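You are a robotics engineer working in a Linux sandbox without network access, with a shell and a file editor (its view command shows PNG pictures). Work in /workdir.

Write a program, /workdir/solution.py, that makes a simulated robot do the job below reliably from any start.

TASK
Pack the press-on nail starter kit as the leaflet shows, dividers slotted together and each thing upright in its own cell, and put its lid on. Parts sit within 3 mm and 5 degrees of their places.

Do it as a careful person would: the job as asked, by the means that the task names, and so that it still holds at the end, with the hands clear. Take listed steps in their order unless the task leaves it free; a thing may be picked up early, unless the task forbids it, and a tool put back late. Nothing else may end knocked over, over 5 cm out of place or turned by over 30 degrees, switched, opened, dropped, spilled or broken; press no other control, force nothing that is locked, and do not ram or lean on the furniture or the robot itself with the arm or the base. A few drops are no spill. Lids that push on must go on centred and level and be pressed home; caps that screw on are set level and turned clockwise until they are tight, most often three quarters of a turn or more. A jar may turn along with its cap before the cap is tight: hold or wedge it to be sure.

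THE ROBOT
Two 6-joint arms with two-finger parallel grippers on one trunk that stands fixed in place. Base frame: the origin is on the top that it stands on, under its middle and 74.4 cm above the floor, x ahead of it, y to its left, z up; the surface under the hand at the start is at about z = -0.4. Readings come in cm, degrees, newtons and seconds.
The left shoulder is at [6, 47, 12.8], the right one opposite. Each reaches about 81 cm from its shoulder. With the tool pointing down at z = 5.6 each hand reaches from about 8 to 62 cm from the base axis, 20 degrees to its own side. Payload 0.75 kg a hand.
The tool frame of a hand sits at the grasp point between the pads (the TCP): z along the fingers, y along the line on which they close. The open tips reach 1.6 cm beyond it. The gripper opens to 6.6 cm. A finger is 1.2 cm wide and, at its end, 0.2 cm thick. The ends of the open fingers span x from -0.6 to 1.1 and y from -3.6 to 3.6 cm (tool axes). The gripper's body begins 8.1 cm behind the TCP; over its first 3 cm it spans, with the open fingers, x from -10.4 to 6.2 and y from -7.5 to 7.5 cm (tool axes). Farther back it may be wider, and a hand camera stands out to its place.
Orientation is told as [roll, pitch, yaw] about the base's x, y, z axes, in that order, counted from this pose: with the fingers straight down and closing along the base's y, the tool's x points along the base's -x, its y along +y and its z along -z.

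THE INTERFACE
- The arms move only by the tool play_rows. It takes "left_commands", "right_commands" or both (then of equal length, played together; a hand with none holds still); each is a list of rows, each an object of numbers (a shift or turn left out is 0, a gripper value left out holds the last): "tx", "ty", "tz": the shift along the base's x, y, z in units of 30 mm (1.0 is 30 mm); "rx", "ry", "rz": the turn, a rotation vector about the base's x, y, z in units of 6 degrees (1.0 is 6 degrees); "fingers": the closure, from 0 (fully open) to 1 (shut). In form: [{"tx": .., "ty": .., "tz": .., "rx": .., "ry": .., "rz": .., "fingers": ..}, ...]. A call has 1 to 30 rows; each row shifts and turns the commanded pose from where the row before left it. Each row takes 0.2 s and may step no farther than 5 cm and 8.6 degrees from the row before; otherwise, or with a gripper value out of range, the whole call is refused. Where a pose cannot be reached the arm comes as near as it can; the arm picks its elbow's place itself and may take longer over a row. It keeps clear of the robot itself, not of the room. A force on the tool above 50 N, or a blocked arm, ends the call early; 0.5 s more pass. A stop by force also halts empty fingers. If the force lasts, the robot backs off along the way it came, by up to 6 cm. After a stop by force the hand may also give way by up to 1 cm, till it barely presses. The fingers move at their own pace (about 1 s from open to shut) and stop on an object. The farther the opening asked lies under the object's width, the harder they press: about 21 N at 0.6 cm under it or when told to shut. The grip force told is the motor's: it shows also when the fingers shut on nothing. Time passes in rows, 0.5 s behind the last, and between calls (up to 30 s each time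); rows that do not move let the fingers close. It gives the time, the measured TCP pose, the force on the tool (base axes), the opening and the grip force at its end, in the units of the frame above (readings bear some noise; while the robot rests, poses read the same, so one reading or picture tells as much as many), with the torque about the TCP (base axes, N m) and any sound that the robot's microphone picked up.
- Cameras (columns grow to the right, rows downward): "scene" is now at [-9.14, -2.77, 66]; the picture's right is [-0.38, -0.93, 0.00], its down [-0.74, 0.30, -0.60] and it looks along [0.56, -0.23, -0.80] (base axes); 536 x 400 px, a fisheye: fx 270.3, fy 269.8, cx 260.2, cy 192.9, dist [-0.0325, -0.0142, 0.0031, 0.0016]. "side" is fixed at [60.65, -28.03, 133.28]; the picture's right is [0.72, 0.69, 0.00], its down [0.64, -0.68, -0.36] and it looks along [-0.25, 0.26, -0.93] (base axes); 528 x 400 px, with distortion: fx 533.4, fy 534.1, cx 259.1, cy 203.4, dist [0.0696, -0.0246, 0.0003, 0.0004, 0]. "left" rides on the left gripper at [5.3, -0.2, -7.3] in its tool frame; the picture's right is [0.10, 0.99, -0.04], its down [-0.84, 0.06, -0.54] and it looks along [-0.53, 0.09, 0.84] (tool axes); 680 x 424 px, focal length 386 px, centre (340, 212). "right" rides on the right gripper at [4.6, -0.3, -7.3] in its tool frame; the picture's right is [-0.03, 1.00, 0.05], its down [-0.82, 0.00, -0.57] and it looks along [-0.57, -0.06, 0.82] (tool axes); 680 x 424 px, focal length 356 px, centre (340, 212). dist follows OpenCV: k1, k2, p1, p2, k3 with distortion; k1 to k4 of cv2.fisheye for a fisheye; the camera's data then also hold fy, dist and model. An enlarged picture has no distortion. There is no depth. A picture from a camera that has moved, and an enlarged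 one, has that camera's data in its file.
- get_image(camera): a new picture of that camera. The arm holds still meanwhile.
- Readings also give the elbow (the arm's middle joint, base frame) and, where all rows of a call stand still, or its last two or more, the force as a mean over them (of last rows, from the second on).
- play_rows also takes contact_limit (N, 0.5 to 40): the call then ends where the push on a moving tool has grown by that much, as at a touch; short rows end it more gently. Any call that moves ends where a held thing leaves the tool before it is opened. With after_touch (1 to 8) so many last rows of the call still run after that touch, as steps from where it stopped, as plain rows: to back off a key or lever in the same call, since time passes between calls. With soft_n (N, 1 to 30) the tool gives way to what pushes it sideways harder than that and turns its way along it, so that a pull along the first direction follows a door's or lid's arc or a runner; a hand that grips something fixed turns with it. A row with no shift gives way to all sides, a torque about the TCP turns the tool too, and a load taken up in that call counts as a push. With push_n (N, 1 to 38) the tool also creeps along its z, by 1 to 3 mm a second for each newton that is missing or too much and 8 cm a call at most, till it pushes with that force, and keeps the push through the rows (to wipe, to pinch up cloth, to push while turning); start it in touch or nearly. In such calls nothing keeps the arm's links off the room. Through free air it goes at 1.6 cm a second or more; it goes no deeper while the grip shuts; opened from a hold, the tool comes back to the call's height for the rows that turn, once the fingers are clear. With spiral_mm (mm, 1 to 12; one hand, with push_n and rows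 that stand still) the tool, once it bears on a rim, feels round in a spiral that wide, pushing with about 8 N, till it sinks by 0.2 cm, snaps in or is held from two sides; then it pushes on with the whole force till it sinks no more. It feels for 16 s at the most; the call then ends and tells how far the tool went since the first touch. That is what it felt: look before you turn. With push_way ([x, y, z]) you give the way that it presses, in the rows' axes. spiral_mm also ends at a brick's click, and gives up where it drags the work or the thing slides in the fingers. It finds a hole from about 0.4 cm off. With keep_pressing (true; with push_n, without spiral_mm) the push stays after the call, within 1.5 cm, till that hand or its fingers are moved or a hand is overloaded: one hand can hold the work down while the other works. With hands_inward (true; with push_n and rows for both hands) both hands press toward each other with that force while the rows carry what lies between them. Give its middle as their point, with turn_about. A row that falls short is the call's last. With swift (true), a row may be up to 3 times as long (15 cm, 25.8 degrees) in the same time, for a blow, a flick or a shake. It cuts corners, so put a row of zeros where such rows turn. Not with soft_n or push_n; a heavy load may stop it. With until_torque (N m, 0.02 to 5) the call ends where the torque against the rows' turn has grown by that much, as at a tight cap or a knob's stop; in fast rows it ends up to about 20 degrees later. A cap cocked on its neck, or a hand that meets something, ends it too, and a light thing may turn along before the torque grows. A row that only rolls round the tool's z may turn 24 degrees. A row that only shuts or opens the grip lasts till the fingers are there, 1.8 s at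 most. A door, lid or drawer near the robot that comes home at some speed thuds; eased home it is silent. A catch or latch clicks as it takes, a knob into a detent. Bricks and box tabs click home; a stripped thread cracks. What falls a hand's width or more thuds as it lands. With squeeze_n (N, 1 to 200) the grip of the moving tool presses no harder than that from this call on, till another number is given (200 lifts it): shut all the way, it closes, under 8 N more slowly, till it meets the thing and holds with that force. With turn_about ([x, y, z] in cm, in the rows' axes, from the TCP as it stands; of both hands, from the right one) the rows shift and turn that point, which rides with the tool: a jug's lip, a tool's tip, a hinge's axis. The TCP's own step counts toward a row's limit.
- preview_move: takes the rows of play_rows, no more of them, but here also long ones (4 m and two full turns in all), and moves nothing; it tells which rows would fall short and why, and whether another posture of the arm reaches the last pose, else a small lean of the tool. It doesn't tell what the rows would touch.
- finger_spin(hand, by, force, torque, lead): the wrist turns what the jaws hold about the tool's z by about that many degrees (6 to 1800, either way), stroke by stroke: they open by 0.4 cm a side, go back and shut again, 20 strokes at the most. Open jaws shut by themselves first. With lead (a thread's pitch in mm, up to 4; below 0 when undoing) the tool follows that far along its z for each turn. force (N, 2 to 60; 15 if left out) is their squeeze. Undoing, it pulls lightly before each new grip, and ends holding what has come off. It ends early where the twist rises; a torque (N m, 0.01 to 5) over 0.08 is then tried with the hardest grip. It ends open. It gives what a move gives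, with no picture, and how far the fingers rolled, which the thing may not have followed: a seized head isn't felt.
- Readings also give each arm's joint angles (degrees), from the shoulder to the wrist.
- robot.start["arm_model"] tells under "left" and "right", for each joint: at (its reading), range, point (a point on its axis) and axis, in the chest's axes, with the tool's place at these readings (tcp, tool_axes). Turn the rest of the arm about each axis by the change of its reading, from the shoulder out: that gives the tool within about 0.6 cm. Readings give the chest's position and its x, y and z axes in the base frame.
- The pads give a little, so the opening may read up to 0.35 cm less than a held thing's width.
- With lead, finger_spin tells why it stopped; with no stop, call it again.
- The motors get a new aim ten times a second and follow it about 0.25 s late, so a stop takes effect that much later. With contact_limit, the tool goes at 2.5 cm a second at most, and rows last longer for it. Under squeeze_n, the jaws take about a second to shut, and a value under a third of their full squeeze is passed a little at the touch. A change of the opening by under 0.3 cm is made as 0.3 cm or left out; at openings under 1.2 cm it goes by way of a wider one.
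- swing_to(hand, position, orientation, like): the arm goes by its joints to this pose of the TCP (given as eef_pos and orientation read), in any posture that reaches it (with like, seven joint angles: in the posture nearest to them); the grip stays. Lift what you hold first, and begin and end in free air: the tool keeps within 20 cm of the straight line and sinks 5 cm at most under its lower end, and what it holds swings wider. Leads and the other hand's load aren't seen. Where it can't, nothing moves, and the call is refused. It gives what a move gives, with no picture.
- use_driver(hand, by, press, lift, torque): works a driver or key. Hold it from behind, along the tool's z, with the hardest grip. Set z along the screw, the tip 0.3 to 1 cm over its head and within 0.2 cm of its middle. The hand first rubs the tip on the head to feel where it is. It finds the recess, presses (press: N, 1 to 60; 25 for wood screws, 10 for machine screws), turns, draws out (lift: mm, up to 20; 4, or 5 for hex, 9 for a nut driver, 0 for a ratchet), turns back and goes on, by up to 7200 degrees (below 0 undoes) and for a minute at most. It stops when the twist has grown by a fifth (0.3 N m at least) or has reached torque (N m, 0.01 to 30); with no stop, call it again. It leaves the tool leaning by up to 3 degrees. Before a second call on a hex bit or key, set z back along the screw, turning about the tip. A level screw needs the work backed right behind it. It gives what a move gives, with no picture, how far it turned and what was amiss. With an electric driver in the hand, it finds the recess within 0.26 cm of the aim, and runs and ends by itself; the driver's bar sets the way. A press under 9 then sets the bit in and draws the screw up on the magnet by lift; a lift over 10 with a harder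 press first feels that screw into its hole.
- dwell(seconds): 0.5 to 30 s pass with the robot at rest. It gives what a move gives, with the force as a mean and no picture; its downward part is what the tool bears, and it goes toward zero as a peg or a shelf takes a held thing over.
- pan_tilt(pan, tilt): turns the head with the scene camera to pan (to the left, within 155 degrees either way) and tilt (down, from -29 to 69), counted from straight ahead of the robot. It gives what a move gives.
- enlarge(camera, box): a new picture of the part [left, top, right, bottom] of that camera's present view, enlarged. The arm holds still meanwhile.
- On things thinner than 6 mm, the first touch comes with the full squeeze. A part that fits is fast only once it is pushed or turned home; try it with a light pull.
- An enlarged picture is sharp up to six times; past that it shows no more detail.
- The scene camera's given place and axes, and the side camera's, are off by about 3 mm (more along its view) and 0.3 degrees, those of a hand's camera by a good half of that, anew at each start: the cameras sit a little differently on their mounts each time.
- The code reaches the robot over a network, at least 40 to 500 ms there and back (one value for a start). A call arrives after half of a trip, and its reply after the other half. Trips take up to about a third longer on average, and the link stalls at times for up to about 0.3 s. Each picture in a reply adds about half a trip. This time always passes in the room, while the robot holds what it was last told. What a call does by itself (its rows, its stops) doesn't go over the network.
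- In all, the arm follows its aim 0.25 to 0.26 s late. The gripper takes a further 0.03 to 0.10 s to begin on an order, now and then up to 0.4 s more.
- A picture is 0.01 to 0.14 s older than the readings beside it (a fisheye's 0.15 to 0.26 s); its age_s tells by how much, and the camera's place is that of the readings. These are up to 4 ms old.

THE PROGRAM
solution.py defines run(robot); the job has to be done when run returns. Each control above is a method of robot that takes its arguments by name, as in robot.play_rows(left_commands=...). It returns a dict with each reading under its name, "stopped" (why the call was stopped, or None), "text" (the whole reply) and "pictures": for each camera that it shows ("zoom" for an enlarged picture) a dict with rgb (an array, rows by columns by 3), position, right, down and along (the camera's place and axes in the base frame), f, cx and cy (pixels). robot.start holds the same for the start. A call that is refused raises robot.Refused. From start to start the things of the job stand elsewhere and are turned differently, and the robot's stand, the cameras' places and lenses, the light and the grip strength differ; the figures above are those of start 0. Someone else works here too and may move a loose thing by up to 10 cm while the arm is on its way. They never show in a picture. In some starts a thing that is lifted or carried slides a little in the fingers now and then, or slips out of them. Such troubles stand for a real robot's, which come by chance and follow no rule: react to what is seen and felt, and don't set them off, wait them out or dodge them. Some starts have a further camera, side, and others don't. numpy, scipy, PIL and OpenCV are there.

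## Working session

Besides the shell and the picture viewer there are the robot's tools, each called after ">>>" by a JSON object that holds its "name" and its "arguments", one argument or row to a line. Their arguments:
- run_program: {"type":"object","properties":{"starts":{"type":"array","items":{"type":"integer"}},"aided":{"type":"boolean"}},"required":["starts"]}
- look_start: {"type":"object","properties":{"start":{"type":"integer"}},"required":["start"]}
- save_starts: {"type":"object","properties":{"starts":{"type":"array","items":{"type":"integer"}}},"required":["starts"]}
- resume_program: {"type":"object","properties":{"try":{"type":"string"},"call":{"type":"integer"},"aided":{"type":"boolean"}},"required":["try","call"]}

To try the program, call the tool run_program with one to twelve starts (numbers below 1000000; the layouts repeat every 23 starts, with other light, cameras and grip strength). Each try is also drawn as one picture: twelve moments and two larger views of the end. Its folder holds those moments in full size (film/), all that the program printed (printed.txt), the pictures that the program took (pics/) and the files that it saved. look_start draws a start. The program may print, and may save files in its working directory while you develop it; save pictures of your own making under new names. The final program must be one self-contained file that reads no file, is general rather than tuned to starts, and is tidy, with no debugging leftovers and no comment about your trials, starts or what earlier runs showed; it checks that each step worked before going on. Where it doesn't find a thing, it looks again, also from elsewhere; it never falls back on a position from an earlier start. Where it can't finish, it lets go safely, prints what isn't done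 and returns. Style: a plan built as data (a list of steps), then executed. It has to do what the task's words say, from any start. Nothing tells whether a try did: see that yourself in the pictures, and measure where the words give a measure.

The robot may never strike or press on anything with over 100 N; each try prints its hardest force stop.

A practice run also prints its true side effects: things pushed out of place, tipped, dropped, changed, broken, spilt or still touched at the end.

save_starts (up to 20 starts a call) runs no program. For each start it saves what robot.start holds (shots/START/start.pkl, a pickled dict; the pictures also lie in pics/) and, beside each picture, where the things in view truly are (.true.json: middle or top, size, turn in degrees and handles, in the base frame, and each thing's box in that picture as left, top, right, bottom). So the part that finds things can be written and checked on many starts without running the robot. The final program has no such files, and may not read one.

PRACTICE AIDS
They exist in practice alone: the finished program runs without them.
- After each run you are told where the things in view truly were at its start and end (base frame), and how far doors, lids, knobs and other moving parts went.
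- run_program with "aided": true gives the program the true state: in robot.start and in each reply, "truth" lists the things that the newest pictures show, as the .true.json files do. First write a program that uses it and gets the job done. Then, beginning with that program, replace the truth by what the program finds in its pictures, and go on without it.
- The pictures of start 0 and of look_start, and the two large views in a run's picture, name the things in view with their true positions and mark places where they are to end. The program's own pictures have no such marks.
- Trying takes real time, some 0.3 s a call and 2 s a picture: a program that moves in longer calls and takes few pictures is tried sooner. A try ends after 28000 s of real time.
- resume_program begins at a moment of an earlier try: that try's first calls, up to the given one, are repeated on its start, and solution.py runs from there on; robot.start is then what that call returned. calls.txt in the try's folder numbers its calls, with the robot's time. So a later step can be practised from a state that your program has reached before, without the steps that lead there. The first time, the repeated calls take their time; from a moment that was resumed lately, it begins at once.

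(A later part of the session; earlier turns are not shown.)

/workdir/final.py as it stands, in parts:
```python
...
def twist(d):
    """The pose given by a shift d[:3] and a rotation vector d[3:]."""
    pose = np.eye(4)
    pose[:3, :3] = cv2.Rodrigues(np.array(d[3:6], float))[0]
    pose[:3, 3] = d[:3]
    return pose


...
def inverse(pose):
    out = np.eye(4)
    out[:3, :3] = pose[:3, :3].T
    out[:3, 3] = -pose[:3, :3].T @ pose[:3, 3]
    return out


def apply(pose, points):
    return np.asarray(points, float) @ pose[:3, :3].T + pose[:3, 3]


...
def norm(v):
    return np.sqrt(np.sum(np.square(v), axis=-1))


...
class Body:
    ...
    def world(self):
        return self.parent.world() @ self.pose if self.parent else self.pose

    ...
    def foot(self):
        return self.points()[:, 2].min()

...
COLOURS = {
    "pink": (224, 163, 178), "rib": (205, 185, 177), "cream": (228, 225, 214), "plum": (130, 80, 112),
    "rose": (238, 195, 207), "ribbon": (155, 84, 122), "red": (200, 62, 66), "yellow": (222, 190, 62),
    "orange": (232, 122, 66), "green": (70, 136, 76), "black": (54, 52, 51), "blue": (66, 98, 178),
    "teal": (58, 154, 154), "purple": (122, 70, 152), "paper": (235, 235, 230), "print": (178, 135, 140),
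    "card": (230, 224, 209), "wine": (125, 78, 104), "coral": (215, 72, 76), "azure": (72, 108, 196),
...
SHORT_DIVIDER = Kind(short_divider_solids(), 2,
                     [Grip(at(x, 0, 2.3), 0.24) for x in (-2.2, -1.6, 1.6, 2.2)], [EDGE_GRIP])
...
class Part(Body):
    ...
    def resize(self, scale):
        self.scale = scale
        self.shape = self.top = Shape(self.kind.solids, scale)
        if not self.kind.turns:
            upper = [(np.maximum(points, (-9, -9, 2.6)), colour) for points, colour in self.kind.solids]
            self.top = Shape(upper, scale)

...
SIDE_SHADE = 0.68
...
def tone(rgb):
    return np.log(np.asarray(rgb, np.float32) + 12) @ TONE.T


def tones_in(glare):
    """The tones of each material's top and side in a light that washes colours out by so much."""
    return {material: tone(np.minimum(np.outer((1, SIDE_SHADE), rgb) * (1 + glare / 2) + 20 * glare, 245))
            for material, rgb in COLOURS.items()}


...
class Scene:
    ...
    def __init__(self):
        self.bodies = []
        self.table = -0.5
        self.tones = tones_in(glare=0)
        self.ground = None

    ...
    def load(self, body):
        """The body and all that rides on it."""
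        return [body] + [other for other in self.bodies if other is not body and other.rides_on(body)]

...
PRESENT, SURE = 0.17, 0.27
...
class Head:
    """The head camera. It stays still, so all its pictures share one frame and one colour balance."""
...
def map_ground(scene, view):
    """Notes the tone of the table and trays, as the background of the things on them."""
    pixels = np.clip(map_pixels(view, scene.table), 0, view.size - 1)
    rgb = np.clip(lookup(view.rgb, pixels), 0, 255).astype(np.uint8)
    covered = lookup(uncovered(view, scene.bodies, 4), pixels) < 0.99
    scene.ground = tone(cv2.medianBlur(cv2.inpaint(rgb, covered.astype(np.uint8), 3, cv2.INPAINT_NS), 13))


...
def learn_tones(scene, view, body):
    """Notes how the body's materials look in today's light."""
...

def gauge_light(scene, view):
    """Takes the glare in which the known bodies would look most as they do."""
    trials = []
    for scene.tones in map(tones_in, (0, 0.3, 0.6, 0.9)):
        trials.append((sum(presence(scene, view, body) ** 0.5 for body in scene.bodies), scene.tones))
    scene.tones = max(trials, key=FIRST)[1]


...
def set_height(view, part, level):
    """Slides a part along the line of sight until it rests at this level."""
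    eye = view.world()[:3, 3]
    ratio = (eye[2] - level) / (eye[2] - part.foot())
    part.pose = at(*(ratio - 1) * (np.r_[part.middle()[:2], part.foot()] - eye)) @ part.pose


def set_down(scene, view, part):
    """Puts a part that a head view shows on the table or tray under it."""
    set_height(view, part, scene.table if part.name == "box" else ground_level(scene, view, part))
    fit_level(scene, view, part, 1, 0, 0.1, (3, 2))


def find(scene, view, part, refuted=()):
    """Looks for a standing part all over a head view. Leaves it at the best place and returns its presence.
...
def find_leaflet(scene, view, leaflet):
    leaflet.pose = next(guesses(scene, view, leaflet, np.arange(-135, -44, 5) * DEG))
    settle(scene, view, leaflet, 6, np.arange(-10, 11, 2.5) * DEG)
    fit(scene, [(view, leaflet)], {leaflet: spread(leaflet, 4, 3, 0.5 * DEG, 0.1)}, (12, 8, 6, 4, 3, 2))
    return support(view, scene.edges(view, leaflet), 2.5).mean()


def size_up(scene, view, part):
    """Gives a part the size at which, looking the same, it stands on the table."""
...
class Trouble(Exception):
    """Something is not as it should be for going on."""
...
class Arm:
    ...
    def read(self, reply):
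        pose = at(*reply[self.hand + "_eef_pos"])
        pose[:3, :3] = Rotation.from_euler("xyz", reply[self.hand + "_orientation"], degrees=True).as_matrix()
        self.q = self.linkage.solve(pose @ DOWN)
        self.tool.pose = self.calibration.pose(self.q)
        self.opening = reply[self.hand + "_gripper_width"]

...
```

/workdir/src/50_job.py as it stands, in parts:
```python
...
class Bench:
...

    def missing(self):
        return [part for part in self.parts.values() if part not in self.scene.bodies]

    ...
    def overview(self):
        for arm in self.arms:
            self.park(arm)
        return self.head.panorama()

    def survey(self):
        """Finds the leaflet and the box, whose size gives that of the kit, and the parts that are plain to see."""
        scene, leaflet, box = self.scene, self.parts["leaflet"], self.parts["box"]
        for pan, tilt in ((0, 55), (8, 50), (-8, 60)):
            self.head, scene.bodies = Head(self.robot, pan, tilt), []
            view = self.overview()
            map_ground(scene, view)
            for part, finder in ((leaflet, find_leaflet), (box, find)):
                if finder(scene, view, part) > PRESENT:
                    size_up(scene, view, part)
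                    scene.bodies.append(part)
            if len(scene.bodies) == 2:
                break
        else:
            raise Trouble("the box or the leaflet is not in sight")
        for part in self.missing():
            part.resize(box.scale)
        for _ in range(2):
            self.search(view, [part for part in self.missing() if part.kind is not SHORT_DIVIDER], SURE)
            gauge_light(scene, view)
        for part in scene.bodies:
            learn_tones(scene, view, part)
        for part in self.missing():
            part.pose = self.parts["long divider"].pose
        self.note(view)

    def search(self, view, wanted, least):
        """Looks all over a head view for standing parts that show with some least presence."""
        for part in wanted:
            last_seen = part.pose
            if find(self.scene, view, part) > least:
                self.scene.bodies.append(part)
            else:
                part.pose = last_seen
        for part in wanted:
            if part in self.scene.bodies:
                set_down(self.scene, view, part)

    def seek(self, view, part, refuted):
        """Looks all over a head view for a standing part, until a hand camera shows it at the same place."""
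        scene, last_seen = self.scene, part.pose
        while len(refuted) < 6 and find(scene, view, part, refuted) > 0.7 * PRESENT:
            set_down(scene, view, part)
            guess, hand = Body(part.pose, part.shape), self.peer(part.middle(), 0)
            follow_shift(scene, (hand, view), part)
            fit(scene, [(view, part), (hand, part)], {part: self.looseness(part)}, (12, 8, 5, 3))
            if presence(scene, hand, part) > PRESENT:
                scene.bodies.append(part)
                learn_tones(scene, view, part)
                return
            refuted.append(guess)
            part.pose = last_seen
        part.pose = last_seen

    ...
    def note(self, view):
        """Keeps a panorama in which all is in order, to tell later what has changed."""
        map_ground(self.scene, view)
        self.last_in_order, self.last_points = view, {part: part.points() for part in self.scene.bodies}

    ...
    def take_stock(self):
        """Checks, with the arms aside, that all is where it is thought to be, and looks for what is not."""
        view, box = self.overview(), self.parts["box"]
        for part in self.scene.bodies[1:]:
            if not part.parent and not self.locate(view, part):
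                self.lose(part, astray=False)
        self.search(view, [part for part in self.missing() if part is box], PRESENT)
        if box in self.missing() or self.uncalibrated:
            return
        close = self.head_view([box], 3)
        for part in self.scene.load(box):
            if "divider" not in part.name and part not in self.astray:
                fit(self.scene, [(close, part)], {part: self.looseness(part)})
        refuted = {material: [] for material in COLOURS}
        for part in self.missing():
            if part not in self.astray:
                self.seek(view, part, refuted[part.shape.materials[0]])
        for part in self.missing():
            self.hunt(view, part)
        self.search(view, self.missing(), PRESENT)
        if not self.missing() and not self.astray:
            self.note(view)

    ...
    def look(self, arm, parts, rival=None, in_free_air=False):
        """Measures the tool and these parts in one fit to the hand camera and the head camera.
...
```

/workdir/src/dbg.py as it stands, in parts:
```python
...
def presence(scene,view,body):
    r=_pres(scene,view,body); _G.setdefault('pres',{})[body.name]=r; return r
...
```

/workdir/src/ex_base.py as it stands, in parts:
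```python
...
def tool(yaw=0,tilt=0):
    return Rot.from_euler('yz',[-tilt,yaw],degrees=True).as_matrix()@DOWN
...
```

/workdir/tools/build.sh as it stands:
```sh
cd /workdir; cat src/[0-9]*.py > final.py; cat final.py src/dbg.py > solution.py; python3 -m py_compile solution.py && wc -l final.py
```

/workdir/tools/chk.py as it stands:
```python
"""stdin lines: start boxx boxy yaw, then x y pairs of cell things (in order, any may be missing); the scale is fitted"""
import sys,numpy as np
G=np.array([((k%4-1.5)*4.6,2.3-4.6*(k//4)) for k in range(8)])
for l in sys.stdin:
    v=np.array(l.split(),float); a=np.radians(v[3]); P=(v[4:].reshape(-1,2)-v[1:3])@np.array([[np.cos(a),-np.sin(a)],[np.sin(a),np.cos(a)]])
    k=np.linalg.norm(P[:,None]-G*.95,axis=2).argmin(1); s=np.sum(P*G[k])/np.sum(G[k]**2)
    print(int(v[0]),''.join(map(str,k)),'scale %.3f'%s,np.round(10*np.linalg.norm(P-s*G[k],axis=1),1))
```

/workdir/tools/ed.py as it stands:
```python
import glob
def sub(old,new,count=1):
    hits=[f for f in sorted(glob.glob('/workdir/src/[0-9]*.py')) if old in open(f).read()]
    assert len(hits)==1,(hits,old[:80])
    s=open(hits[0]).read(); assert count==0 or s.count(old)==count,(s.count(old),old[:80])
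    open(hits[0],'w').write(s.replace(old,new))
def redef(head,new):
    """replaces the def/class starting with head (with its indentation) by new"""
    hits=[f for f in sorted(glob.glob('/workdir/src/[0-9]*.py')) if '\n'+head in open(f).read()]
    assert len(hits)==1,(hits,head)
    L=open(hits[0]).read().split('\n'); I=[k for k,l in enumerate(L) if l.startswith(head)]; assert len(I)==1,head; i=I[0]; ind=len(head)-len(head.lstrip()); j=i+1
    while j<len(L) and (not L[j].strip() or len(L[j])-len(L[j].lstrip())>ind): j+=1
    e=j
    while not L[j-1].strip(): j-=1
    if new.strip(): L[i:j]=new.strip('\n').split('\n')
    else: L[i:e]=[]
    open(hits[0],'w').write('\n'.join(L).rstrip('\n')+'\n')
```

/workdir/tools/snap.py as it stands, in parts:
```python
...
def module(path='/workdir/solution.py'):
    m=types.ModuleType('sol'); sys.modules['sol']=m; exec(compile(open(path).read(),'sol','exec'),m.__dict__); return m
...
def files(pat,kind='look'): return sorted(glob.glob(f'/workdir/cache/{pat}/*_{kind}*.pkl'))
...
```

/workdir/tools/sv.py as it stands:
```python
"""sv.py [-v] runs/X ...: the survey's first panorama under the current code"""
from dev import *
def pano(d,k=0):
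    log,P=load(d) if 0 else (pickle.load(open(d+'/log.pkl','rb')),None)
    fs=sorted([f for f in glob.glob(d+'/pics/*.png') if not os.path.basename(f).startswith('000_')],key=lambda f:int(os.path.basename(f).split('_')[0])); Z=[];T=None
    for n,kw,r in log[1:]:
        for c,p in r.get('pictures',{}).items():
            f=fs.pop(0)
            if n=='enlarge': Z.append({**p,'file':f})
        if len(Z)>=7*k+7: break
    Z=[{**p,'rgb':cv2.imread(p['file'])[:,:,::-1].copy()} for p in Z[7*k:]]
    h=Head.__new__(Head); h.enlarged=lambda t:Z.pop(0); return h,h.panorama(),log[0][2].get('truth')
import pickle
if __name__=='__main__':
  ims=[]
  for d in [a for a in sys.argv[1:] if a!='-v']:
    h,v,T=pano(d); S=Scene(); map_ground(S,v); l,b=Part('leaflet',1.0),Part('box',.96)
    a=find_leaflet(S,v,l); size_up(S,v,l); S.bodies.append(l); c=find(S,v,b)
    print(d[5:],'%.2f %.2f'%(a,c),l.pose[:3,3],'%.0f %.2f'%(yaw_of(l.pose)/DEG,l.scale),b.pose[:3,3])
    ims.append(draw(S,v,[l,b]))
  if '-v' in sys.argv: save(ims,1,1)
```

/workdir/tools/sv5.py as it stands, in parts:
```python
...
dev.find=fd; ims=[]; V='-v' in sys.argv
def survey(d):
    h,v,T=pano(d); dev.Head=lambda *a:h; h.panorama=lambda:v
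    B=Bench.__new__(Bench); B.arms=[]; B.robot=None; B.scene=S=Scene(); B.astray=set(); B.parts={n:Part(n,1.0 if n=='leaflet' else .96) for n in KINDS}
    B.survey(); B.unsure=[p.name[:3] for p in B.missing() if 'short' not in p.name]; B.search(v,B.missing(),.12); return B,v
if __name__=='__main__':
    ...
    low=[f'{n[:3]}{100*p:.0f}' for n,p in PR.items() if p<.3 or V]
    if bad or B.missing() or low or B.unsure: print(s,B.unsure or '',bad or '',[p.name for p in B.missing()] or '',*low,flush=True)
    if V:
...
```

```bash
cd /workdir/tools && cat > /tmp/e.py <<'E'
from ed import *
redef("def tones_in(",'''
def tones_of(material, glare=0.0, hue=0.0):
    """The tones of a material's top and side, washed out by some glare and turned in hue."""
    rgb = np.outer((1, SIDE_SHADE), COLOURS[material]) * (1 + glare / 2) + 20 * glare
    return apply(twist([0, 0, 0, hue, 0, 0]), tone(np.minimum(rgb, 245))).astype(np.float32)
''')
sub("self.tones = tones_in(glare=0)","self.tones = {material: tones_of(material) for material in COLOURS}")
redef("def gauge_light(","")
redef("    def survey(self",'''
    def survey(self):
        """Finds the leaflet and the box, whose size gives that of the kit, and the parts that are plain to see."""
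        scene, leaflet, box = self.scene, self.parts["leaflet"], self.parts["box"]
        for pan, tilt in ((0, 55), (8, 50), (-8, 60)):
            self.head, scene.bodies = Head(self.robot, pan, tilt), []
            view = self.overview()
            map_ground(scene, view)
            if find_leaflet(scene, view, leaflet) > PRESENT:
                size_up(scene, view, leaflet)
                scene.bodies.append(leaflet)
                self.recognise(view, [box])
                self.search(view, [box], PRESENT)
            if box in scene.bodies:
                break
        else:
            raise Trouble("the box or the leaflet is not in sight")
        size_up(scene, view, box)
        for part in self.missing():
            part.resize(box.scale)
        self.recognise(view, [part for part in self.missing() if part.kind is not SHORT_DIVIDER])
        for part in scene.bodies:
            learn_tones(scene, view, part)
        for part in self.missing():
            part.pose = self.parts["long divider"].pose
        self.note(view)

    def recognise(self, view, parts):
        """Looks for parts whose colours have not been learnt yet, in one likely glare and hue after the other."""
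        for light in ((0, 0), (0.45, 0), (0.9, 0), (0.2, 0.35), (0.2, -0.35), (0.2, 0)):
            for part in self.missing(parts):
                self.scene.tones.update({material: tones_of(material, *light) for material in part.shape.materials})
            self.search(view, parts, SURE)
''')
redef("    def search(self",'''
    def search(self, view, parts, least):
        """Looks all over a head view for those parts that are missing. They must stand, and show so well."""
        wanted = self.missing(parts)
        for part in wanted:
            last_seen = part.pose
            if find(self.scene, view, part) > least:
                self.scene.bodies.append(part)
            else:
                part.pose = last_seen
        for part in wanted:
            if part in self.scene.bodies:
                set_down(self.scene, view, part)
''')
redef("    def missing(self",'''
    def missing(self, among=None):
        return [part for part in among or self.parts.values() if part not in self.scene.bodies]
''')
sub("self.search(view, [part for part in self.missing() if part is box], PRESENT)","self.search(view, [box], PRESENT)")
sub("""        scene, last_seen = self.scene, part.pose
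        while len(refuted) < 6 and find(scene, view, part, refuted) > 0.7 * PRESENT:""","""        scene, last_seen = self.scene, part.pose
        least = (1.4 if part.kind is SHORT_DIVIDER else 0.8) * PRESENT
        while len(refuted) < 6 and find(scene, view, part, refuted) > 0.8 * PRESENT:""")
sub("if presence(scene, hand, part) > PRESENT:","if min(presence(scene, view, part), presence(scene, hand, part)) > least:")
E
PYTHONPATH=. python3 /tmp/e.py && cd .. && sh tools/build.sh && python3 - <<'E'
s=open('/workdir/tools/sv5.py').read()
s=s.replace(" B.search(v,B.missing(),.12);","").replace("if bad or B.missing() or low or B.unsure: print(s,","if True: print(s,'%.3f/%.3f'%(B.parts['box'].scale,OLD(d)),").replace("[p.name for p in B.missing()] or '',","")
s=s.replace("def survey(d):","def OLD(d):\n    f='/workdir/cache/sv_'+os.path.basename(d)+'.pkl'; return pickle.load(open(f,'rb'))[0][1][1] if os.path.exists(f) else 0\ndef survey(d):")
open('/workdir/tools/sv5.py','w').write(s)
E
(python3 tools/sv5.py runs/022_start10* runs/021_start9[23457] > /tmp/a.txt 2>&1 & python3 tools/sv5.py runs/019_start37 runs/020_* runs/017_start1[145] runs/017_start20 > /tmp/b.txt 2>&1; wait); cat /tmp/a.txt /tmp/b.txt
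```

```text
2106 final.py
100 0.960/0.960  {'red case12': array([ 0.43,  0.08, -0.59])}
101 0.940/0.939   glu28 bas28
102 0.955/0.955  
103 0.929/0.929  
104 0.946/0.946  
105 0.989/0.990  
106 0.961/0.961  
107 0.990/0.990  
92 0.932/0.932  
93 0.969/0.969  {'red case12': array([ 0.19,  0.28, -0.61])}
94 0.963/0.963  
95 0.926/0.926  {'long divider1': array([ 1.07,  1.05,  0.05])}
97 0.977/0.977   box30
37 0.963/0.963  
22 0.929/0.929  
23 0.944/0.944   box29
24 0.977/0.977  
25 0.954/0.954  
26 0.929/0.929  {'long divider1': array([ 1.04,  1.16,  0.05])}
27 0.937/0.937  
28 0.979/0.979  
29 0.944/0.944  
11 0.923/0.923  
14 0.961/0.961  
15 0.996/0.996  
20 0.980/0.980  
```

```bash
cd /workdir && cat > tools/lv.py <<'E'
"""does the look before a grip recover from a wrong ground level?"""
import sys; sys.path.insert(0,'/workdir/tools')
from snap import *
m=module()
for pat in sys.argv[1:]:
  R=[]
  for f in [f for f in files('02[012]*','look_free1_'+pat)][:9]:
    d=load(f); p=d['parts'][-1]
    try: d['job'].look(d['arm'],d['parts'],*d['a'],**d['k'])
    except m.Trouble: continue
    want=m.inverse(d['arm'].tool.pose)@p.world()
    d=load(f); p=d['parts'][-1]; m.set_height(d['head'],p,p.foot()+(-.58 if p.foot()>-.2 else .58))
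    try: d['job'].look(d['arm'],d['parts'],*d['a'],**d['k']); R.append('%.1f'%(10*m.norm(m.apply(m.inverse(d['arm'].tool.pose)@p.world(),p.shape.middle)-m.apply(want,p.shape.middle))))
    except m.Trouble: R.append('X')
  print(pat,*R,flush=True)
E
(python3 tools/lv.py redcase bluecase longdiv shortdiv > /tmp/a.txt 2>&1 & python3 tools/lv.py uppertier lid buffer glue basecoat > /tmp/b.txt 2>&1; wait); cat /tmp/a.txt /tmp/b.txt
```

```text
redcase 0.5 0.7 0.5 0.5 0.4
bluecase 0.3 0.4 0.8 0.4 0.5 0.7 0.5 0.6 0.5
longdiv 4.5 4.2 3.7 4.7 5.7 3.0
shortdiv 2.6 X 3.7 4.8 4.5 3.5 5.3 3.7 3.9
uppertier 0.0 0.0 0.0 0.0 0.0 0.0 0.0 0.0
lid 0.1 0.1 0.2 0.2 0.1
buffer 2.7 1.2 5.6 3.4 5.9 1.8 1.5 6.6
glue 5.6 5.0 5.6 6.2 7.6
basecoat 5.4 2.0 4.4 6.0 2.7
```

```bash
cd /workdir && sh tools/build.sh && awk 'length>120' final.py | head; python3 -m pyflakes final.py 2>/dev/null
```

```text
2106 final.py
```

>>> {"name": "run_program", "arguments": {
  "starts": [108,109,110,111,112,113,114,123,124,128]
}}

```text
start 108: the program ran to its end; ended at 1171 s after 758 calls; force stops 0; side effects: none; picture: runs/024_start108/film.png
truly, at the start (base frame, cm): starter kit box middle [38.0, -13.8, 3.2], turned -81.0 degrees; long divider middle [27.7, 12.6, 2.1], turned 82.0 degrees; short divider middle [31.4, 7.0, 2.1], turned 86.0 degrees; upper tier middle [44.3, -38.4, 2.1], turned 91.0 degrees; short divider middle [36.8, 18.1, 2.1], turned -94.0 degrees; short divider middle [35.7, 7.8, 2.1], turned -58.0 degrees; bow lid middle [30.0, -38.2, 2.4], turned 87.0 degrees; mini glue bottle middle [48.2, 2.7, 3.2], turned -94.0 degrees; mini oil bottle middle [58.0, 11.4, 2.6], turned -87.0 degrees; mini buffer block middle [43.1, 2.7, 3.2], turned -37.0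 degrees; mini lotion bottle middle [49.6, 21.1, 3.2], turned -94.0 degrees; base coat bottle middle [38.9, 8.2, 3.2], turned -127.0 degrees; top coat bottle middle [43.1, 21.6, 3.2], turned -94.0 degrees; mini remover bottle middle [49.1, 14.9, 3.2], turned -94.0 degrees; glitter vial middle [47.8, 8.1, 3.2], turned -47.0 degrees; nail case middle [22.5, -18.9, 1.5], turned 88.0 degrees
truly, at the end (base frame, cm): starter kit box middle [38.1, -13.8, 3.2], turned -81.0 degrees; long divider middle [38.1, -13.8, 1.9], turned -81.0 degrees; short divider middle [38.1, -13.7, 1.9], turned 9.0 degrees; upper tier middle [38.1, -13.8, 7.3], turned 99.0 degrees; short divider middle [37.5, -9.3, 1.9], turned -171.0 degrees; short divider middle [38.8, -18.1, 1.9], turned 9.0 degrees; bow lid middle [38.1, -13.7, 9.0], turned 99.0 degrees; mini glue bottle middle [39.2, -7.0, 3.0], turned -87.0 degrees; mini oil bottle middle [40.0, -11.3, 3.0], turned -94.0 degrees; mini buffer block middle [40.5, -15.6, 3.0], turned -81.0 degrees; mini lotion bottle middle [41.2, -20.1, 3.0], turned -131.0 degrees; base coat bottle middle [34.9, -7.6, 3.0], turned -58.0 degrees; top coat bottle middle [35.7, -12.0, 3.0], turned -40.0 degrees; mini remover bottle middle [36.3, -16.3, 3.0], turned -100.0 degrees; glitter vial middle [36.9, -20.7, 3.0], turned 39.0 degrees; nail case middle [37.5, -9.4, 7.5], turned -82.0 degrees
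wall 1449 cpu 126

start 109: the program ran to its end; ended at 984 s after 621 calls; force stops 0; side effects: none; picture: runs/024_start109/film.png
truly, at the start (base frame, cm): starter kit box middle [29.5, 1.0, 2.9], turned -81.0 degrees; long divider middle [16.4, 20.1, 1.8], turned 106.0 degrees; short divider middle [19.3, 17.7, 1.8], turned 104.0 degrees; upper tier middle [44.0, -23.7, 1.8], turned -82.0 degrees; short divider middle [22.4, 28.9, 1.8], turned -77.0 degrees; short divider middle [24.3, 17.1, 1.8], turned 145.0 degrees; bow lid middle [31.5, -25.8, 2.2], turned 103.0 degrees; mini glue bottle middle [37.9, 17.6, 2.9], turned -77.0 degrees; mini oil bottle middle [28.2, 27.6, 2.9], turned -70.0 degrees; mini buffer block middle [29.5, 17.7, 2.9], turned 118.0 degrees; mini lotion bottle middle [33.8, 35.5, 2.9], turned -77.0 degrees; base coat bottle middle [26.8, 22.2, 2.9], turned 35.0 degrees; top coat bottle middle [27.4, 34.1, 2.9], turned -77.0 degrees; mini remover bottle middle [45.9, 28.4, 2.3], turned 161.0 degrees; glitter vial middle [36.3, 29.1, 2.9], turned -48.0 degrees; nail case middle [21.5, -9.8, 1.2], turned 102.0 degrees
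truly, at the end (base frame, cm): starter kit box middle [30.1, 0.8, 2.9], turned -83.0 degrees; long divider middle [30.1, 0.8, 1.6], turned 97.0 degrees; short divider middle [29.6, 5.2, 1.6], turned -173.0 degrees; upper tier middle [30.1, 0.8, 7.0], turned -83.0 degrees; short divider middle [30.2, 0.8, 1.6], turned -173.0 degrees; bow lid middle [30.2, 0.7, 8.7], turned 97.0 degrees; mini glue bottle middle [31.6, 7.7, 2.7], turned -70.0 degrees; mini oil bottle middle [32.1, 3.2, 2.7], turned -64.0 degrees; mini buffer block middle [32.6, -1.2, 2.7], turned 97.0 degrees; mini lotion bottle middle [33.1, -5.4, 2.7], turned -130.0 degrees; base coat bottle middle [27.2, 7.1, 2.7], turned -3.0 degrees; top coat bottle middle [27.8, 2.7, 2.7], turned -69.0 degrees; mini remover bottle middle [28.2, -1.6, 2.7], turned 153.0 degrees; glitter vial middle [28.9, -6.1, 2.7], turned -11.0 degrees; nail case middle [29.6, 5.1, 7.2], turned -84.0 degrees; nail case middle [30.6, -3.5, 7.2], turned -83.0 degrees
wall 1261 cpu 105

start 110: the program ran to its end; ended at 1952 s after 1629 calls; force stops 0; side effects: none; picture: runs/024_start110/film.png
truly, at the start (base frame, cm): starter kit box middle [34.1, -5.0, 2.3], turned -90.0 degrees; long divider middle [17.9, 17.6, 1.2], turned -85.0 degrees; short divider middle [22.9, 13.5, 1.2], turned 95.0 degrees; upper tier middle [40.1, -30.1, 1.2], turned 93.0 degrees; short divider middle [26.6, 25.8, 1.2], turned -85.0 degrees; short divider middle [28.5, 14.8, 1.2], turned 100.0 degrees; bow lid middle [27.4, -30.7, 1.6], turned 92.0 degrees; mini glue bottle middle [40.9, 11.8, 2.4], turned -85.0 degrees; mini oil bottle middle [33.1, 24.0, 2.4], turned -85.0 degrees; mini buffer block middle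 [34.6, 17.6, 2.4], turned 161.0 degrees; mini lotion bottle middle [39.3, 30.9, 2.4], turned -85.0 degrees; base coat bottle middle [33.3, 10.4, 2.4], turned -160.0 degrees; top coat bottle middle [32.6, 30.4, 2.4], turned -85.0 degrees; mini remover bottle middle [51.9, 24.0, 1.8], turned -97.0 degrees; glitter vial middle [41.2, 21.0, 2.4], turned -118.0 degrees; nail case middle [18.3, -0.6, 0.5], turned 95.0 degrees
truly, at the end (base frame, cm): starter kit box middle [33.2, -2.7, 2.3], turned -92.0 degrees; long divider middle [33.1, -2.6, 1.0], turned -92.0 degrees; short divider middle [33.3, 1.9, 1.0], turned -2.0 degrees; upper tier middle [5.5, -16.1, 0.6], turned 90.0 degrees; short divider middle [33.1, -2.5, 2.8], turned 173.0 degrees; short divider middle [33.0, -7.3, 1.0], turned -2.0 degrees; bow lid middle [21.3, -32.5, 1.6], turned 93.0 degrees; mini glue bottle middle [35.7, 4.1, 2.2], turned -87.0 degrees; mini oil bottle middle [35.4, -0.4, 2.2], turned -102.0 degrees; mini buffer block middle [35.4, -5.1, 2.2], turned 179.0 degrees; mini lotion bottle middle [35.3, -9.8, 2.2], turned -176.0 degrees; base coat bottle middle [31.1, 4.2, 2.2], turned -161.0 degrees; top coat bottle middle [31.0, -0.4, 2.2], turned -87.0 degrees; mini remover bottle middle [30.8, -4.9, 2.2], turned -83.0 degrees; glitter vial middle [30.7, -9.5, 2.2], turned -104.0 degrees; nail case middle [18.3, -0.6, 0.5], turned 95.0 degrees
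Stopped because the upper tier does not go in. Not packed: upper tier, red case, blue case, lid.
wall 3279 cpu 266

start 111: the program ran to its end; ended at 1003 s after 613 calls; force stops 0; side effects: none; picture: runs/024_start111/film.png
truly, at the start (base frame, cm): starter kit box middle [33.5, -2.7, 3.0], turned -108.0 degrees; long divider middle [25.8, 22.5, 1.9], turned 81.0 degrees; short divider middle [30.4, 17.3, 1.9], turned 78.0 degrees; upper tier middle [22.3, -27.4, 1.9], turned -96.0 degrees; short divider middle [35.8, 28.0, 1.9], turned -99.0 degrees; short divider middle [35.1, 18.0, 1.9], turned 90.0 degrees; bow lid middle [36.8, -28.0, 2.3], turned -99.0 degrees; mini glue bottle middle [45.7, 11.9, 3.0], turned -99.0 degrees; mini oil bottle middle [42.8, 24.3, 3.0], turned -105.0 degrees; mini buffer block middle [40.6, 20.7, 3.0], turned -32.0 degrees; mini lotion bottle middle [48.2, 19.3, 3.0], turned 121.0 degrees; base coat bottle middle [39.3, 13.0, 3.0], turned 16.0 degrees; top coat bottle middle [42.3, 30.9, 3.0], turned -99.0 degrees; mini remover bottle middle [47.6, 23.8, 3.0], turned -99.0 degrees; glitter vial middle [58.3, 19.4, 2.4], turned -96.0 degrees; nail case middle [21.1, 3.7, 1.4], turned 89.0 degrees
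truly, at the end (base frame, cm): starter kit box middle [34.8, -2.6, 3.0], turned -108.0 degrees; long divider middle [34.8, -2.6, 1.7], turned 72.0 degrees; short divider middle [34.8, -2.6, 1.7], turned -18.0 degrees; upper tier middle [34.8, -2.5, 7.1], turned -108.0 degrees; short divider middle [33.5, -6.7, 1.7], turned 162.0 degrees; short divider middle [36.2, 1.6, 1.7], turned -18.0 degrees; bow lid middle [34.9, -2.5, 8.7], turned 72.0 degrees; mini glue bottle middle [39.1, 2.8, 2.8], turned -118.0 degrees; mini oil bottle middle [37.5, -1.2, 2.8], turned -139.0 degrees; mini buffer block middle [36.1, -5.2, 2.8], turned -108.0 degrees; mini lotion bottle middle [34.8, -9.5, 2.8], turned 57.0 degrees; base coat bottle middle [34.9, 4.2, 2.8], turned -4.0 degrees; top coat bottle middle [33.4, 0.2, 2.8], turned -118.0 degrees; mini remover bottle middle [32.0, -4.0, 2.8], turned -118.0 degrees; glitter vial middle [30.7, -8.1, 2.8], turned -129.0 degrees; nail case middle [36.2, 1.6, 7.3], turned -108.0 degrees
wall 1290 cpu 96

start 112: the program ran to its end; ended at 929 s after 630 calls; force stops 0; side effects: none; picture: runs/024_start112/film.png
truly, at the start (base frame, cm): starter kit box middle [30.6, 0.7, 3.0], turned -93.0 degrees; long divider middle [17.3, 22.9, 1.9], turned 99.0 degrees; short divider middle [21.8, 20.2, 1.9], turned 97.0 degrees; upper tier middle [38.9, -24.1, 1.9], turned 104.0 degrees; short divider middle [24.4, 32.2, 1.9], turned -85.0 degrees; short divider middle [25.5, 20.5, 1.9], turned 95.0 degrees; bow lid middle [26.0, -24.7, 2.3], turned 99.0 degrees; mini glue bottle middle [38.6, 18.7, 3.1], turned -85.0 degrees; mini oil bottle middle [48.5, 30.0, 2.5], turned 175.0 degrees; mini buffer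 block middle [29.8, 27.6, 3.1], turned -69.0 degrees; mini lotion bottle middle [36.8, 37.4, 3.1], turned -85.0 degrees; base coat bottle middle [31.1, 18.3, 3.1], turned 26.0 degrees; top coat bottle middle [30.2, 36.8, 3.1], turned -85.0 degrees; mini remover bottle middle [37.4, 31.1, 3.1], turned -85.0 degrees; glitter vial middle [39.6, 23.8, 3.1], turned -35.0 degrees; nail case middle [17.8, 5.5, 1.3], turned -83.0 degrees
truly, at the end (base frame, cm): starter kit box middle [31.0, 0.6, 3.0], turned -94.0 degrees; long divider middle [31.1, 0.6, 1.7], turned 86.0 degrees; short divider middle [31.4, 5.1, 1.7], turned -4.0 degrees; upper tier middle [31.0, 0.6, 7.3], turned 86.0 degrees; short divider middle [31.0, 0.6, 1.7], turned 176.0 degrees; short divider middle [30.7, -3.9, 1.7], turned -4.0 degrees; bow lid middle [31.1, 0.6, 8.9], turned -94.0 degrees; mini glue bottle middle [33.7, 7.3, 2.9], turned -88.0 degrees; mini oil bottle middle [33.5, 2.7, 2.9], turned 82.0 degrees; mini buffer block middle [33.2, -1.7, 2.9], turned -93.0 degrees; mini lotion bottle middle [32.9, -6.5, 2.9], turned -149.0 degrees; base coat bottle middle [29.2, 7.5, 2.9], turned -25.0 degrees; top coat bottle middle [29.0, 3.0, 2.9], turned -88.0 degrees; mini remover bottle middle [28.7, -1.4, 2.9], turned -88.0 degrees; glitter vial middle [28.3, -5.9, 2.9], turned -55.0 degrees; nail case middle [31.3, 5.0, 7.5], turned -94.0 degrees
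wall 1246 cpu 116

start 113: the program ran to its end; ended at 752 s after 604 calls; force stops 0; side effects: none; picture: runs/024_start113/film.png
truly, at the start (base frame, cm): starter kit box middle [26.1, -1.8, 2.9], turned -102.0 degrees; long divider middle [13.5, 21.0, 1.8], turned 91.0 degrees; short divider middle [19.5, 16.2, 1.8], turned 88.0 degrees; upper tier middle [32.9, -24.6, 1.8], turned 91.0 degrees; short divider middle [22.6, 28.7, 1.8], turned -89.0 degrees; short divider middle [24.4, 16.9, 1.8], turned 89.0 degrees; bow lid middle [20.5, -26.8, 2.2], turned 91.0 degrees; mini glue bottle middle [36.0, 14.0, 3.0], turned -89.0 degrees; mini oil bottle middle [45.1, 24.4, 2.4], turned 114.0 degrees; mini buffer block middle [35.8, 18.8, 3.0], turned 112.0 degrees; mini lotion bottle middle [35.5, 33.0, 3.0], turned -89.0 degrees; base coat bottle middle [28.6, 14.6, 3.0], turned -141.0 degrees; top coat bottle middle [28.8, 32.9, 3.0], turned -89.0 degrees; mini remover bottle middle [35.7, 26.7, 3.0], turned -89.0 degrees; glitter vial middle [29.3, 19.9, 3.0], turned -100.0 degrees; nail case middle [12.1, -7.8, 1.2], turned 92.0 degrees
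truly, at the end (base frame, cm): starter kit box middle [26.4, -1.8, 2.9], turned -102.0 degrees; long divider middle [26.4, -1.8, 1.6], turned 78.0 degrees; short divider middle [26.4, -1.9, 1.6], turned -12.0 degrees; upper tier middle [26.4, -1.8, 7.2], turned 78.0 degrees; short divider middle [25.5, -6.3, 1.6], turned -12.0 degrees; bow lid middle [26.4, -1.9, 8.9], turned -102.0 degrees; mini glue bottle middle [30.1, 4.4, 2.8], turned -100.0 degrees; mini oil bottle middle [29.2, 0.0, 2.8], turned 118.0 degrees; mini buffer block middle [28.1, -4.5, 2.8], turned 78.0 degrees; mini lotion bottle middle [27.2, -9.0, 2.8], turned -160.0 degrees; top coat bottle middle [24.8, 0.9, 2.8], turned -85.0 degrees; mini remover bottle middle [23.8, -3.6, 2.8], turned -101.0 degrees; nail case middle [27.3, 2.5, 7.4], turned -103.0 degrees; nail case middle [25.5, -6.2, 7.4], turned -102.0 degrees; kit tops tray middle [27.4, -26.7, 0.3], turned -89.0 degrees; kit goods tray middle [25.3, 23.3, 0.4], turned -89.0 degrees
wall 1039 cpu 99

start 114: the program ran to its end; ended at 779 s after 621 calls; force stops 0; side effects: none; picture: runs/024_start114/film.png
truly, at the start (base frame, cm): starter kit box middle [30.6, 1.2, 2.3], turned -109.0 degrees; long divider middle [24.5, 24.3, 1.3], turned 77.0 degrees; short divider middle [29.4, 17.0, 1.3], turned -78.0 degrees; upper tier middle [33.5, -27.1, 1.3], turned 83.0 degrees; short divider middle [34.6, 29.2, 1.3], turned -103.0 degrees; short divider middle [32.1, 18.2, 1.3], turned 97.0 degrees; bow lid middle [17.8, -25.7, 1.7], turned 82.0 degrees; mini glue bottle middle [43.5, 12.8, 2.4], turned -103.0 degrees; mini oil bottle middle [39.1, 25.1, 2.4], turned -91.0 degrees; mini buffer block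 middle [36.1, 14.8, 2.4], turned -39.0 degrees; mini lotion bottle middle [47.4, 30.3, 2.4], turned -103.0 degrees; base coat bottle middle [38.4, 18.5, 2.4], turned -25.0 degrees; top coat bottle middle [41.2, 31.6, 2.4], turned -103.0 degrees; mini remover bottle middle [46.6, 19.6, 2.4], turned -174.0 degrees; glitter vial middle [55.6, 19.1, 1.8], turned 100.0 degrees; nail case middle [17.2, -3.2, 0.7], turned 78.0 degrees
truly, at the end (base frame, cm): starter kit box middle [31.1, 0.7, 2.3], turned -109.0 degrees; long divider middle [31.1, 0.6, 1.1], turned 71.0 degrees; short divider middle [29.7, -3.5, 1.1], turned 161.0 degrees; upper tier middle [31.1, 0.7, 6.4], turned 71.0 degrees; short divider middle [31.1, 0.6, 1.1], turned 161.0 degrees; short divider middle [32.5, 4.7, 1.1], turned -19.0 degrees; bow lid middle [31.1, 0.7, 8.0], turned -109.0 degrees; mini glue bottle middle [35.3, 6.0, 2.2], turned -121.0 degrees; mini oil bottle middle [33.9, 1.9, 2.2], turned -109.0 degrees; mini buffer block middle [32.3, -2.0, 2.2], turned -18.0 degrees; mini lotion bottle middle [31.1, -6.2, 2.2], turned 179.0 degrees; base coat bottle middle [31.2, 7.4, 2.2], turned -89.0 degrees; top coat bottle middle [29.9, 3.4, 2.2], turned -106.0 degrees; mini remover bottle middle [28.4, -0.7, 2.2], turned -179.0 degrees; glitter vial middle [26.9, -4.8, 2.2], turned 51.0 degrees; nail case middle [32.5, 4.6, 6.6], turned -109.0 degrees
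wall 1083 cpu 94

start 123: the program ran to its end; ended at 1251 s after 863 calls; force stops 0; side effects: none; picture: runs/024_start123/film.png
truly, at the start (base frame, cm): starter kit box middle [35.7, -9.5, 2.5], turned -107.0 degrees; long divider middle [21.5, 15.3, 1.4], turned 93.0 degrees; short divider middle [25.8, 10.0, 1.4], turned 67.0 degrees; upper tier middle [42.4, -37.0, 1.4], turned -70.0 degrees; short divider middle [30.2, 23.2, 1.4], turned -87.0 degrees; short divider middle [30.9, 11.5, 1.4], turned 93.0 degrees; bow lid middle [28.7, -37.5, 1.8], turned 96.0 degrees; mini glue bottle middle [43.8, 9.3, 2.6], turned -87.0 degrees; mini oil bottle middle [36.4, 21.3, 2.6], turned -87.0 degrees; mini buffer block middle [33.9, 15.9, 2.6], turned -41.0 degrees; mini lotion bottle middle [42.6, 27.9, 2.6], turned -87.0 degrees; base coat bottle middle [37.6, 11.3, 2.6], turned -63.0 degrees; top coat bottle middle [36.0, 27.5, 2.6], turned -87.0 degrees; mini remover bottle middle [56.0, 18.7, 2.0], turned -137.0 degrees; glitter vial middle [42.0, 20.8, 2.6], turned -138.0 degrees; nail case middle [20.5, -3.2, 0.9], turned -92.0 degrees
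truly, at the end (base frame, cm): starter kit box middle [36.1, -9.6, 2.5], turned -108.0 degrees; long divider middle [36.2, -9.6, 1.3], turned 72.0 degrees; upper tier middle [36.1, -9.6, 6.7], turned -108.0 degrees; short divider middle [36.2, -9.6, 1.3], turned -18.0 degrees; short divider middle [34.8, -13.9, 1.3], turned -17.0 degrees; bow lid middle [36.2, -9.6, 8.4], turned -108.0 degrees; mini glue bottle middle [40.4, -3.9, 2.4], turned -89.0 degrees; mini oil bottle middle [39.0, -8.2, 2.4], turned -119.0 degrees; mini buffer block middle [37.5, -12.4, 2.4], turned -108.0 degrees; mini lotion bottle middle [36.2, -16.8, 2.4], turned -148.0 degrees; base coat bottle middle [36.2, -2.7, 2.4], turned -82.0 degrees; top coat bottle middle [34.8, -6.9, 2.4], turned -119.0 degrees; mini remover bottle middle [33.5, -11.1, 2.4], turned 115.0 degrees; glitter vial middle [32.0, -15.3, 2.4], turned -109.0 degrees; nail case middle [37.5, -5.4, 6.9], turned -108.0 degrees; nail case middle [34.8, -13.7, 6.9], turned -108.0 degrees
wall 1557 cpu 146

start 124: the program ran to its end; ended at 759 s after 605 calls; force stops 0; side effects: none; picture: runs/024_start124/film.png
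truly, at the start (base frame, cm): starter kit box middle [29.6, -2.6, 2.4], turned -106.0 degrees; long divider middle [21.3, 25.4, 1.4], turned 77.0 degrees; short divider middle [24.7, 20.3, 1.4], turned 77.0 degrees; upper tier middle [26.3, -27.3, 1.4], turned -95.0 degrees; short divider middle [31.5, 30.3, 1.4], turned -103.0 degrees; short divider middle [29.0, 19.3, 1.4], turned 77.0 degrees; bow lid middle [13.7, -24.9, 1.7], turned 84.0 degrees; mini glue bottle middle [40.4, 13.7, 2.5], turned -103.0 degrees; mini oil bottle middle [35.3, 26.4, 2.5], turned -94.0 degrees; mini buffer block middle [34.3, 14.0, 2.5], turned 94.0 degrees; mini lotion bottle middle [44.4, 31.4, 2.5], turned -103.0 degrees; base coat bottle middle [37.5, 20.2, 2.5], turned 107.0 degrees; top coat bottle middle [38.1, 32.8, 2.5], turned -103.0 degrees; mini remover bottle middle [43.1, 25.5, 2.5], turned -103.0 degrees; glitter vial middle [49.8, 21.1, 1.9], turned -106.0 degrees; nail case middle [13.7, 6.5, 0.8], turned -102.0 degrees
truly, at the end (base frame, cm): starter kit box middle [30.3, -2.9, 2.4], turned -108.0 degrees; long divider middle [30.3, -2.9, 1.2], turned 72.0 degrees; short divider middle [28.9, -7.0, 1.2], turned -18.0 degrees; upper tier middle [30.4, -2.8, 6.5], turned -108.0 degrees; short divider middle [30.3, -2.8, 1.2], turned 162.0 degrees; short divider middle [31.7, 1.2, 1.2], turned -18.0 degrees; bow lid middle [30.3, -2.8, 8.1], turned -108.0 degrees; mini glue bottle middle [34.5, 2.6, 2.3], turned -122.0 degrees; mini oil bottle middle [33.1, -1.5, 2.3], turned -112.0 degrees; mini buffer block middle [31.6, -5.6, 2.3], turned 72.0 degrees; base coat bottle middle [30.4, 4.0, 2.3], turned 89.0 degrees; top coat bottle middle [29.0, -0.2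, 2.3], turned -106.0 degrees; mini remover bottle middle [27.6, -4.3, 2.3], turned -121.0 degrees; nail case middle [31.6, 1.2, 6.7], turned -109.0 degrees; nail case middle [29.0, -6.8, 6.7], turned -109.0 degrees; kit tops tray middle [21.0, -25.6, -0.1], turned -100.0 degrees
wall 1053 cpu 100

start 128: the program ran to its end; ended at 1167 s after 694 calls; force stops 0; side effects: none; picture: runs/024_start128/film.png
truly, at the start (base frame, cm): starter kit box middle [38.7, 1.1, 2.8], turned -93.0 degrees; long divider middle [28.7, 25.3, 1.7], turned 81.0 degrees; short divider middle [32.6, 20.2, 1.7], turned 81.0 degrees; upper tier middle [25.7, -25.5, 1.7], turned -89.0 degrees; short divider middle [39.1, 31.2, 1.7], turned -99.0 degrees; short divider middle [37.2, 19.4, 1.7], turned 81.0 degrees; bow lid middle [40.5, -25.3, 2.1], turned -94.0 degrees; mini glue bottle middle [49.6, 14.3, 2.9], turned -99.0 degrees; mini oil bottle middle [42.2, 26.8, 2.9], turned -107.0 degrees; mini buffer block middle [42.0, 15.7, 2.9], turned -70.0 degrees; mini lotion bottle middle [52.6, 33.2, 2.9], turned -99.0 degrees; base coat bottle middle [45.1, 21.7, 2.9], turned 122.0 degrees; top coat bottle middle [45.9, 34.2, 2.9], turned -99.0 degrees; mini remover bottle middle [63.6, 24.0, 2.3], turned -71.0 degrees; glitter vial middle [49.3, 18.9, 2.9], turned -77.0 degrees; nail case middle [25.1, 6.5, 1.1], turned -101.0 degrees
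truly, at the end (base frame, cm): starter kit box middle [39.3, 1.0, 2.8], turned -93.0 degrees; long divider middle [39.4, 1.0, 1.5], turned 87.0 degrees; short divider middle [39.1, -3.5, 1.5], turned 177.0 degrees; upper tier middle [39.4, 1.1, 7.1], turned -93.0 degrees; short divider middle [39.4, 1.0, 1.5], turned 177.0 degrees; short divider middle [39.6, 5.6, 1.5], turned -3.0 degrees; bow lid middle [39.3, 1.0, 8.8], turned 87.0 degrees; mini glue bottle middle [42.1, 7.7, 2.7], turned -103.0 degrees; mini oil bottle middle [41.8, 3.2, 2.7], turned -126.0 degrees; mini buffer block middle [41.6, -1.4, 2.7], turned -93.0 degrees; mini lotion bottle middle [41.3, -5.9, 2.7], turned 167.0 degrees; base coat bottle middle [37.6, 8.0, 2.7], turned 119.0 degrees; top coat bottle middle [37.2, 3.5, 2.7], turned -102.0 degrees; mini remover bottle middle [37.0, -1.2, 2.7], turned -74.0 degrees; glitter vial middle [36.6, -5.6, 2.7], turned -28.0 degrees; nail case middle [39.6, 5.6, 7.3], turned -93.0 degrees
wall 1466 cpu 109
```

```bash
cd /workdir && python3 tools/chk.py <<'E'
108 38.1 -13.8 -81 39.2 -7.0 40.0 -11.3 40.5 -15.6 41.2 -20.1 34.9 -7.6 35.7 -12.0 36.3 -16.3 36.9 -20.7
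109 30.1 0.8 -83 31.6 7.7 32.1 3.2 32.6 -1.2 33.1 -5.4 27.2 7.1 27.8 2.7 28.2 -1.6 28.9 -6.1
111 34.8 -2.6 -108 39.1 2.8 37.5 -1.2 36.1 -5.2 34.8 -9.5 34.9 4.2 33.4 0.2 32.0 -4.0 30.7 -8.1
112 31.0 0.6 -94 33.7 7.3 33.5 2.7 33.2 -1.7 32.9 -6.5 29.2 7.5 29.0 3.0 28.7 -1.4 28.3 -5.9
113 26.4 -1.8 -102 30.1 4.4 29.2 0.0 28.1 -4.5 27.2 -9.0 24.8 0.9 23.8 -3.6
114 31.1 0.7 -109 35.3 6.0 33.9 1.9 32.3 -2.0 31.1 -6.2 31.2 7.4 29.9 3.4 28.4 -0.7 26.9 -4.8
123 36.1 -9.6 -108 40.4 -3.9 39.0 -8.2 37.5 -12.4 36.2 -16.8 36.2 -2.7 34.8 -6.9 33.5 -11.1 32.0 -15.3
124 30.3 -2.9 -108 34.5 2.6 33.1 -1.5 31.6 -5.6 30.4 4.0 29.0 -0.2 27.6 -4.3
128 39.3 1.0 -93 42.1 7.7 41.8 3.2 41.6 -1.4 41.3 -5.9 37.6 8.0 37.2 3.5 37.0 -1.2 36.6 -5.6
E
python3 tools/ev.py runs/024_* | cut -c1-400; (python3 tools/snap.py runs/024_start110 >/dev/null 2>&1 &) ; grep -A22 "STEP short divider 1" runs/024_start110/trace.txt | head -26 | cut -c1-160; grep STOCK runs/024_start110/trace.txt | head -5 | cut -c1-330
```

```text
108 01234567 scale 0.955 [0.7 0.7 1.2 1.7 0.3 1.2 0.3 0.8]
109 01234567 scale 0.957 [1.4 1.  1.  0.9 0.9 1.5 0.6 2. ]
111 01234567 scale 0.943 [2.6 0.3 1.6 0.7 1.6 0.7 0.7 0.3]
112 01234567 scale 0.985 [0.9 0.8 1.5 2.  0.4 1.  1.6 1.3]
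113 012356 scale 0.992 [0.5 1.  0.6 0.3 1.6 1.1]
114 01234567 scale 0.935 [1.2 1.5 1.4 1.2 1.1 1.4 0.7 1.2]
123 01234567 scale 0.968 [1.3 1.  0.3 1.7 2.1 1.7 2.2 0.9]
124 012456 scale 0.946 [1.2 0.6 1.  1.5 1.  0.4]
128 01234567 scale 0.992 [1.6 1.1 1.4 1.  2.2 1.2 1.1 1.3]
== runs/024_start108
  135 sho2 L0c9 R0
  196 sho3 L0c9 R0
  362 lot L0 R24
  481 rem L12 R0
  538 gli L12 R12
  603 upp R0 <606 upper tier is not where it was> R0
== runs/024_start109
  488 red R34c10 L0
== runs/024_start110
  102 sho1 L24 <137 short divider 1 does not go in>
  177 sho2 L0 R12
  349 buf L0 R0
  496 rem L24 R0
  641 upp R0 <725 upper tier does not go in> <803 upper tier does not go in> <880 upper tier does not go in> <892 no arm can bring upper tier to its place> <902 no arm can bring upper tier to its place> R0 <1007 upper tier does not go in> <1080 upper tier does not go in> R0 <1111 upper tier is not where it was> R0 <1211 upper tier
== runs/024_start111
== runs/024_start112
== runs/024_start113
== runs/024_start114
== runs/024_start123
  101 sho1 L24c8 R0
  168 sho2 L24c7 R0
  283 glu L34 R24
  374 buf L0 R0 <402 hand camera does not show buffer block> <422 H buf p34 t0> <431 H buf p64 t0> R12
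  465 lot L0 R24
  587 rem L24 R0
  644 gli L0 R12
== runs/024_start124
== runs/024_start128
  134 sho2 L0c10 R0
  414 rem L24 R12
  476 gli L34 <480 glitter is not where it was> L34
102 STEP short divider 1
102 pick left 5.57 tilt 24 (26 28 yaw 94 bend 108) (36 -4 yaw 0 bend 39)
106  look  sho 82/51 p40  col[80, 85]
110   grip 0.16
113  look  sho 31/70 
116   SLIDE 1>0/0 [5 0 -11|0 0 0]
116  look  box 59/71 p61 sho[0 0 12|0 0 0] 34/54 rel[8 -2 64|0 0 -20]
123  look  box[0 -2 0|0 0 0] 55/71 p60 sho 44/- rel[4 1 49|0 0 0]
131  look  box[0 -6 0|0 0 0] 42/76 p64 sho 37/- rel[6 0 29|0 0 0]
137  look  box[0 -6 0|0 0 0] 36/80 p68 sho 44/- rel[7 0 11|0 0 0]
137 TROUBLE the short divider 1 does not go in
148 STOCK missing [] moved [('short divider 1', [23.4, 45.2, 26.3], 0.9)] sho[-87 494 247|0 24 -1]p0
148 STEP short divider 1
151  look  box 57/71 p61 sho 36/52 rel[-3 0 74|0 0 -20]
157  look  box[2 1 0|0 0 0] 54/70 p60 sho 46/- rel[1 5 51|0 0 -1]
164  look  box[2 -3 0|0 0 0] 38/75 p65 sho 30/- rel[4 -1 28|-1 0 1]
171  look  box 37/79 p71 sho 20/- rel[2 -1 11|0 -1 0]
172   letgo
177  look  box 56/81 p74 sho 26/- rel[0 0 0|-1 0 0] col[26, -1]
177 STEP short divider 2
177 pick left 2.98 tilt 0 (28 13 yaw 100 bend 91) (30 -0 yaw 2 bend 52)
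180  look  sho 87/57 p48  col[82, 92]
190   grip 0.16
193  look  sho 39/69 
196  look  box 59/72 p61 sho 54/62 rel[1 91 75|0 -1 -20]
202  look  box 70/73 p62 sho 65/70 rel[0 89 46|0 0 0]
59 STOCK missing [] moved [('short divider 1', [26.3, 26.0, 1.6], 1.0), ('short divider 2', [28.1, 15.1, 1.6], 1.0), ('short divider 3', [22.6, 13.9, 1.7], 1.0)]
102 STOCK missing [] moved [] lon[0 0 0|0 0 0]p0
148 STOCK missing [] moved [('short divider 1', [23.4, 45.2, 26.3], 0.9)] sho[-87 494 247|0 24 -1]p0
293 STOCK missing [] moved [] sho[0 0 0|-1 0 0]p0 sho[0 0 0|0 0 0]p0 sho[0 0 0|0 0 0]p0
641 STOCK missing [] moved [] glu[0 0 0|0 0 0]p0 oil[-1 -1 0|0 0 0]p0 buf[0 0 0|0 0 0]p0 lot[1 0 0|0 0 0]p0 bas[0 0 0|0 0 0]p0 top[0 1 0|0 0 0]p0 rem[0 0 0|0 0 0]p0 gli[-1 0 0|0 0 0]p0
```

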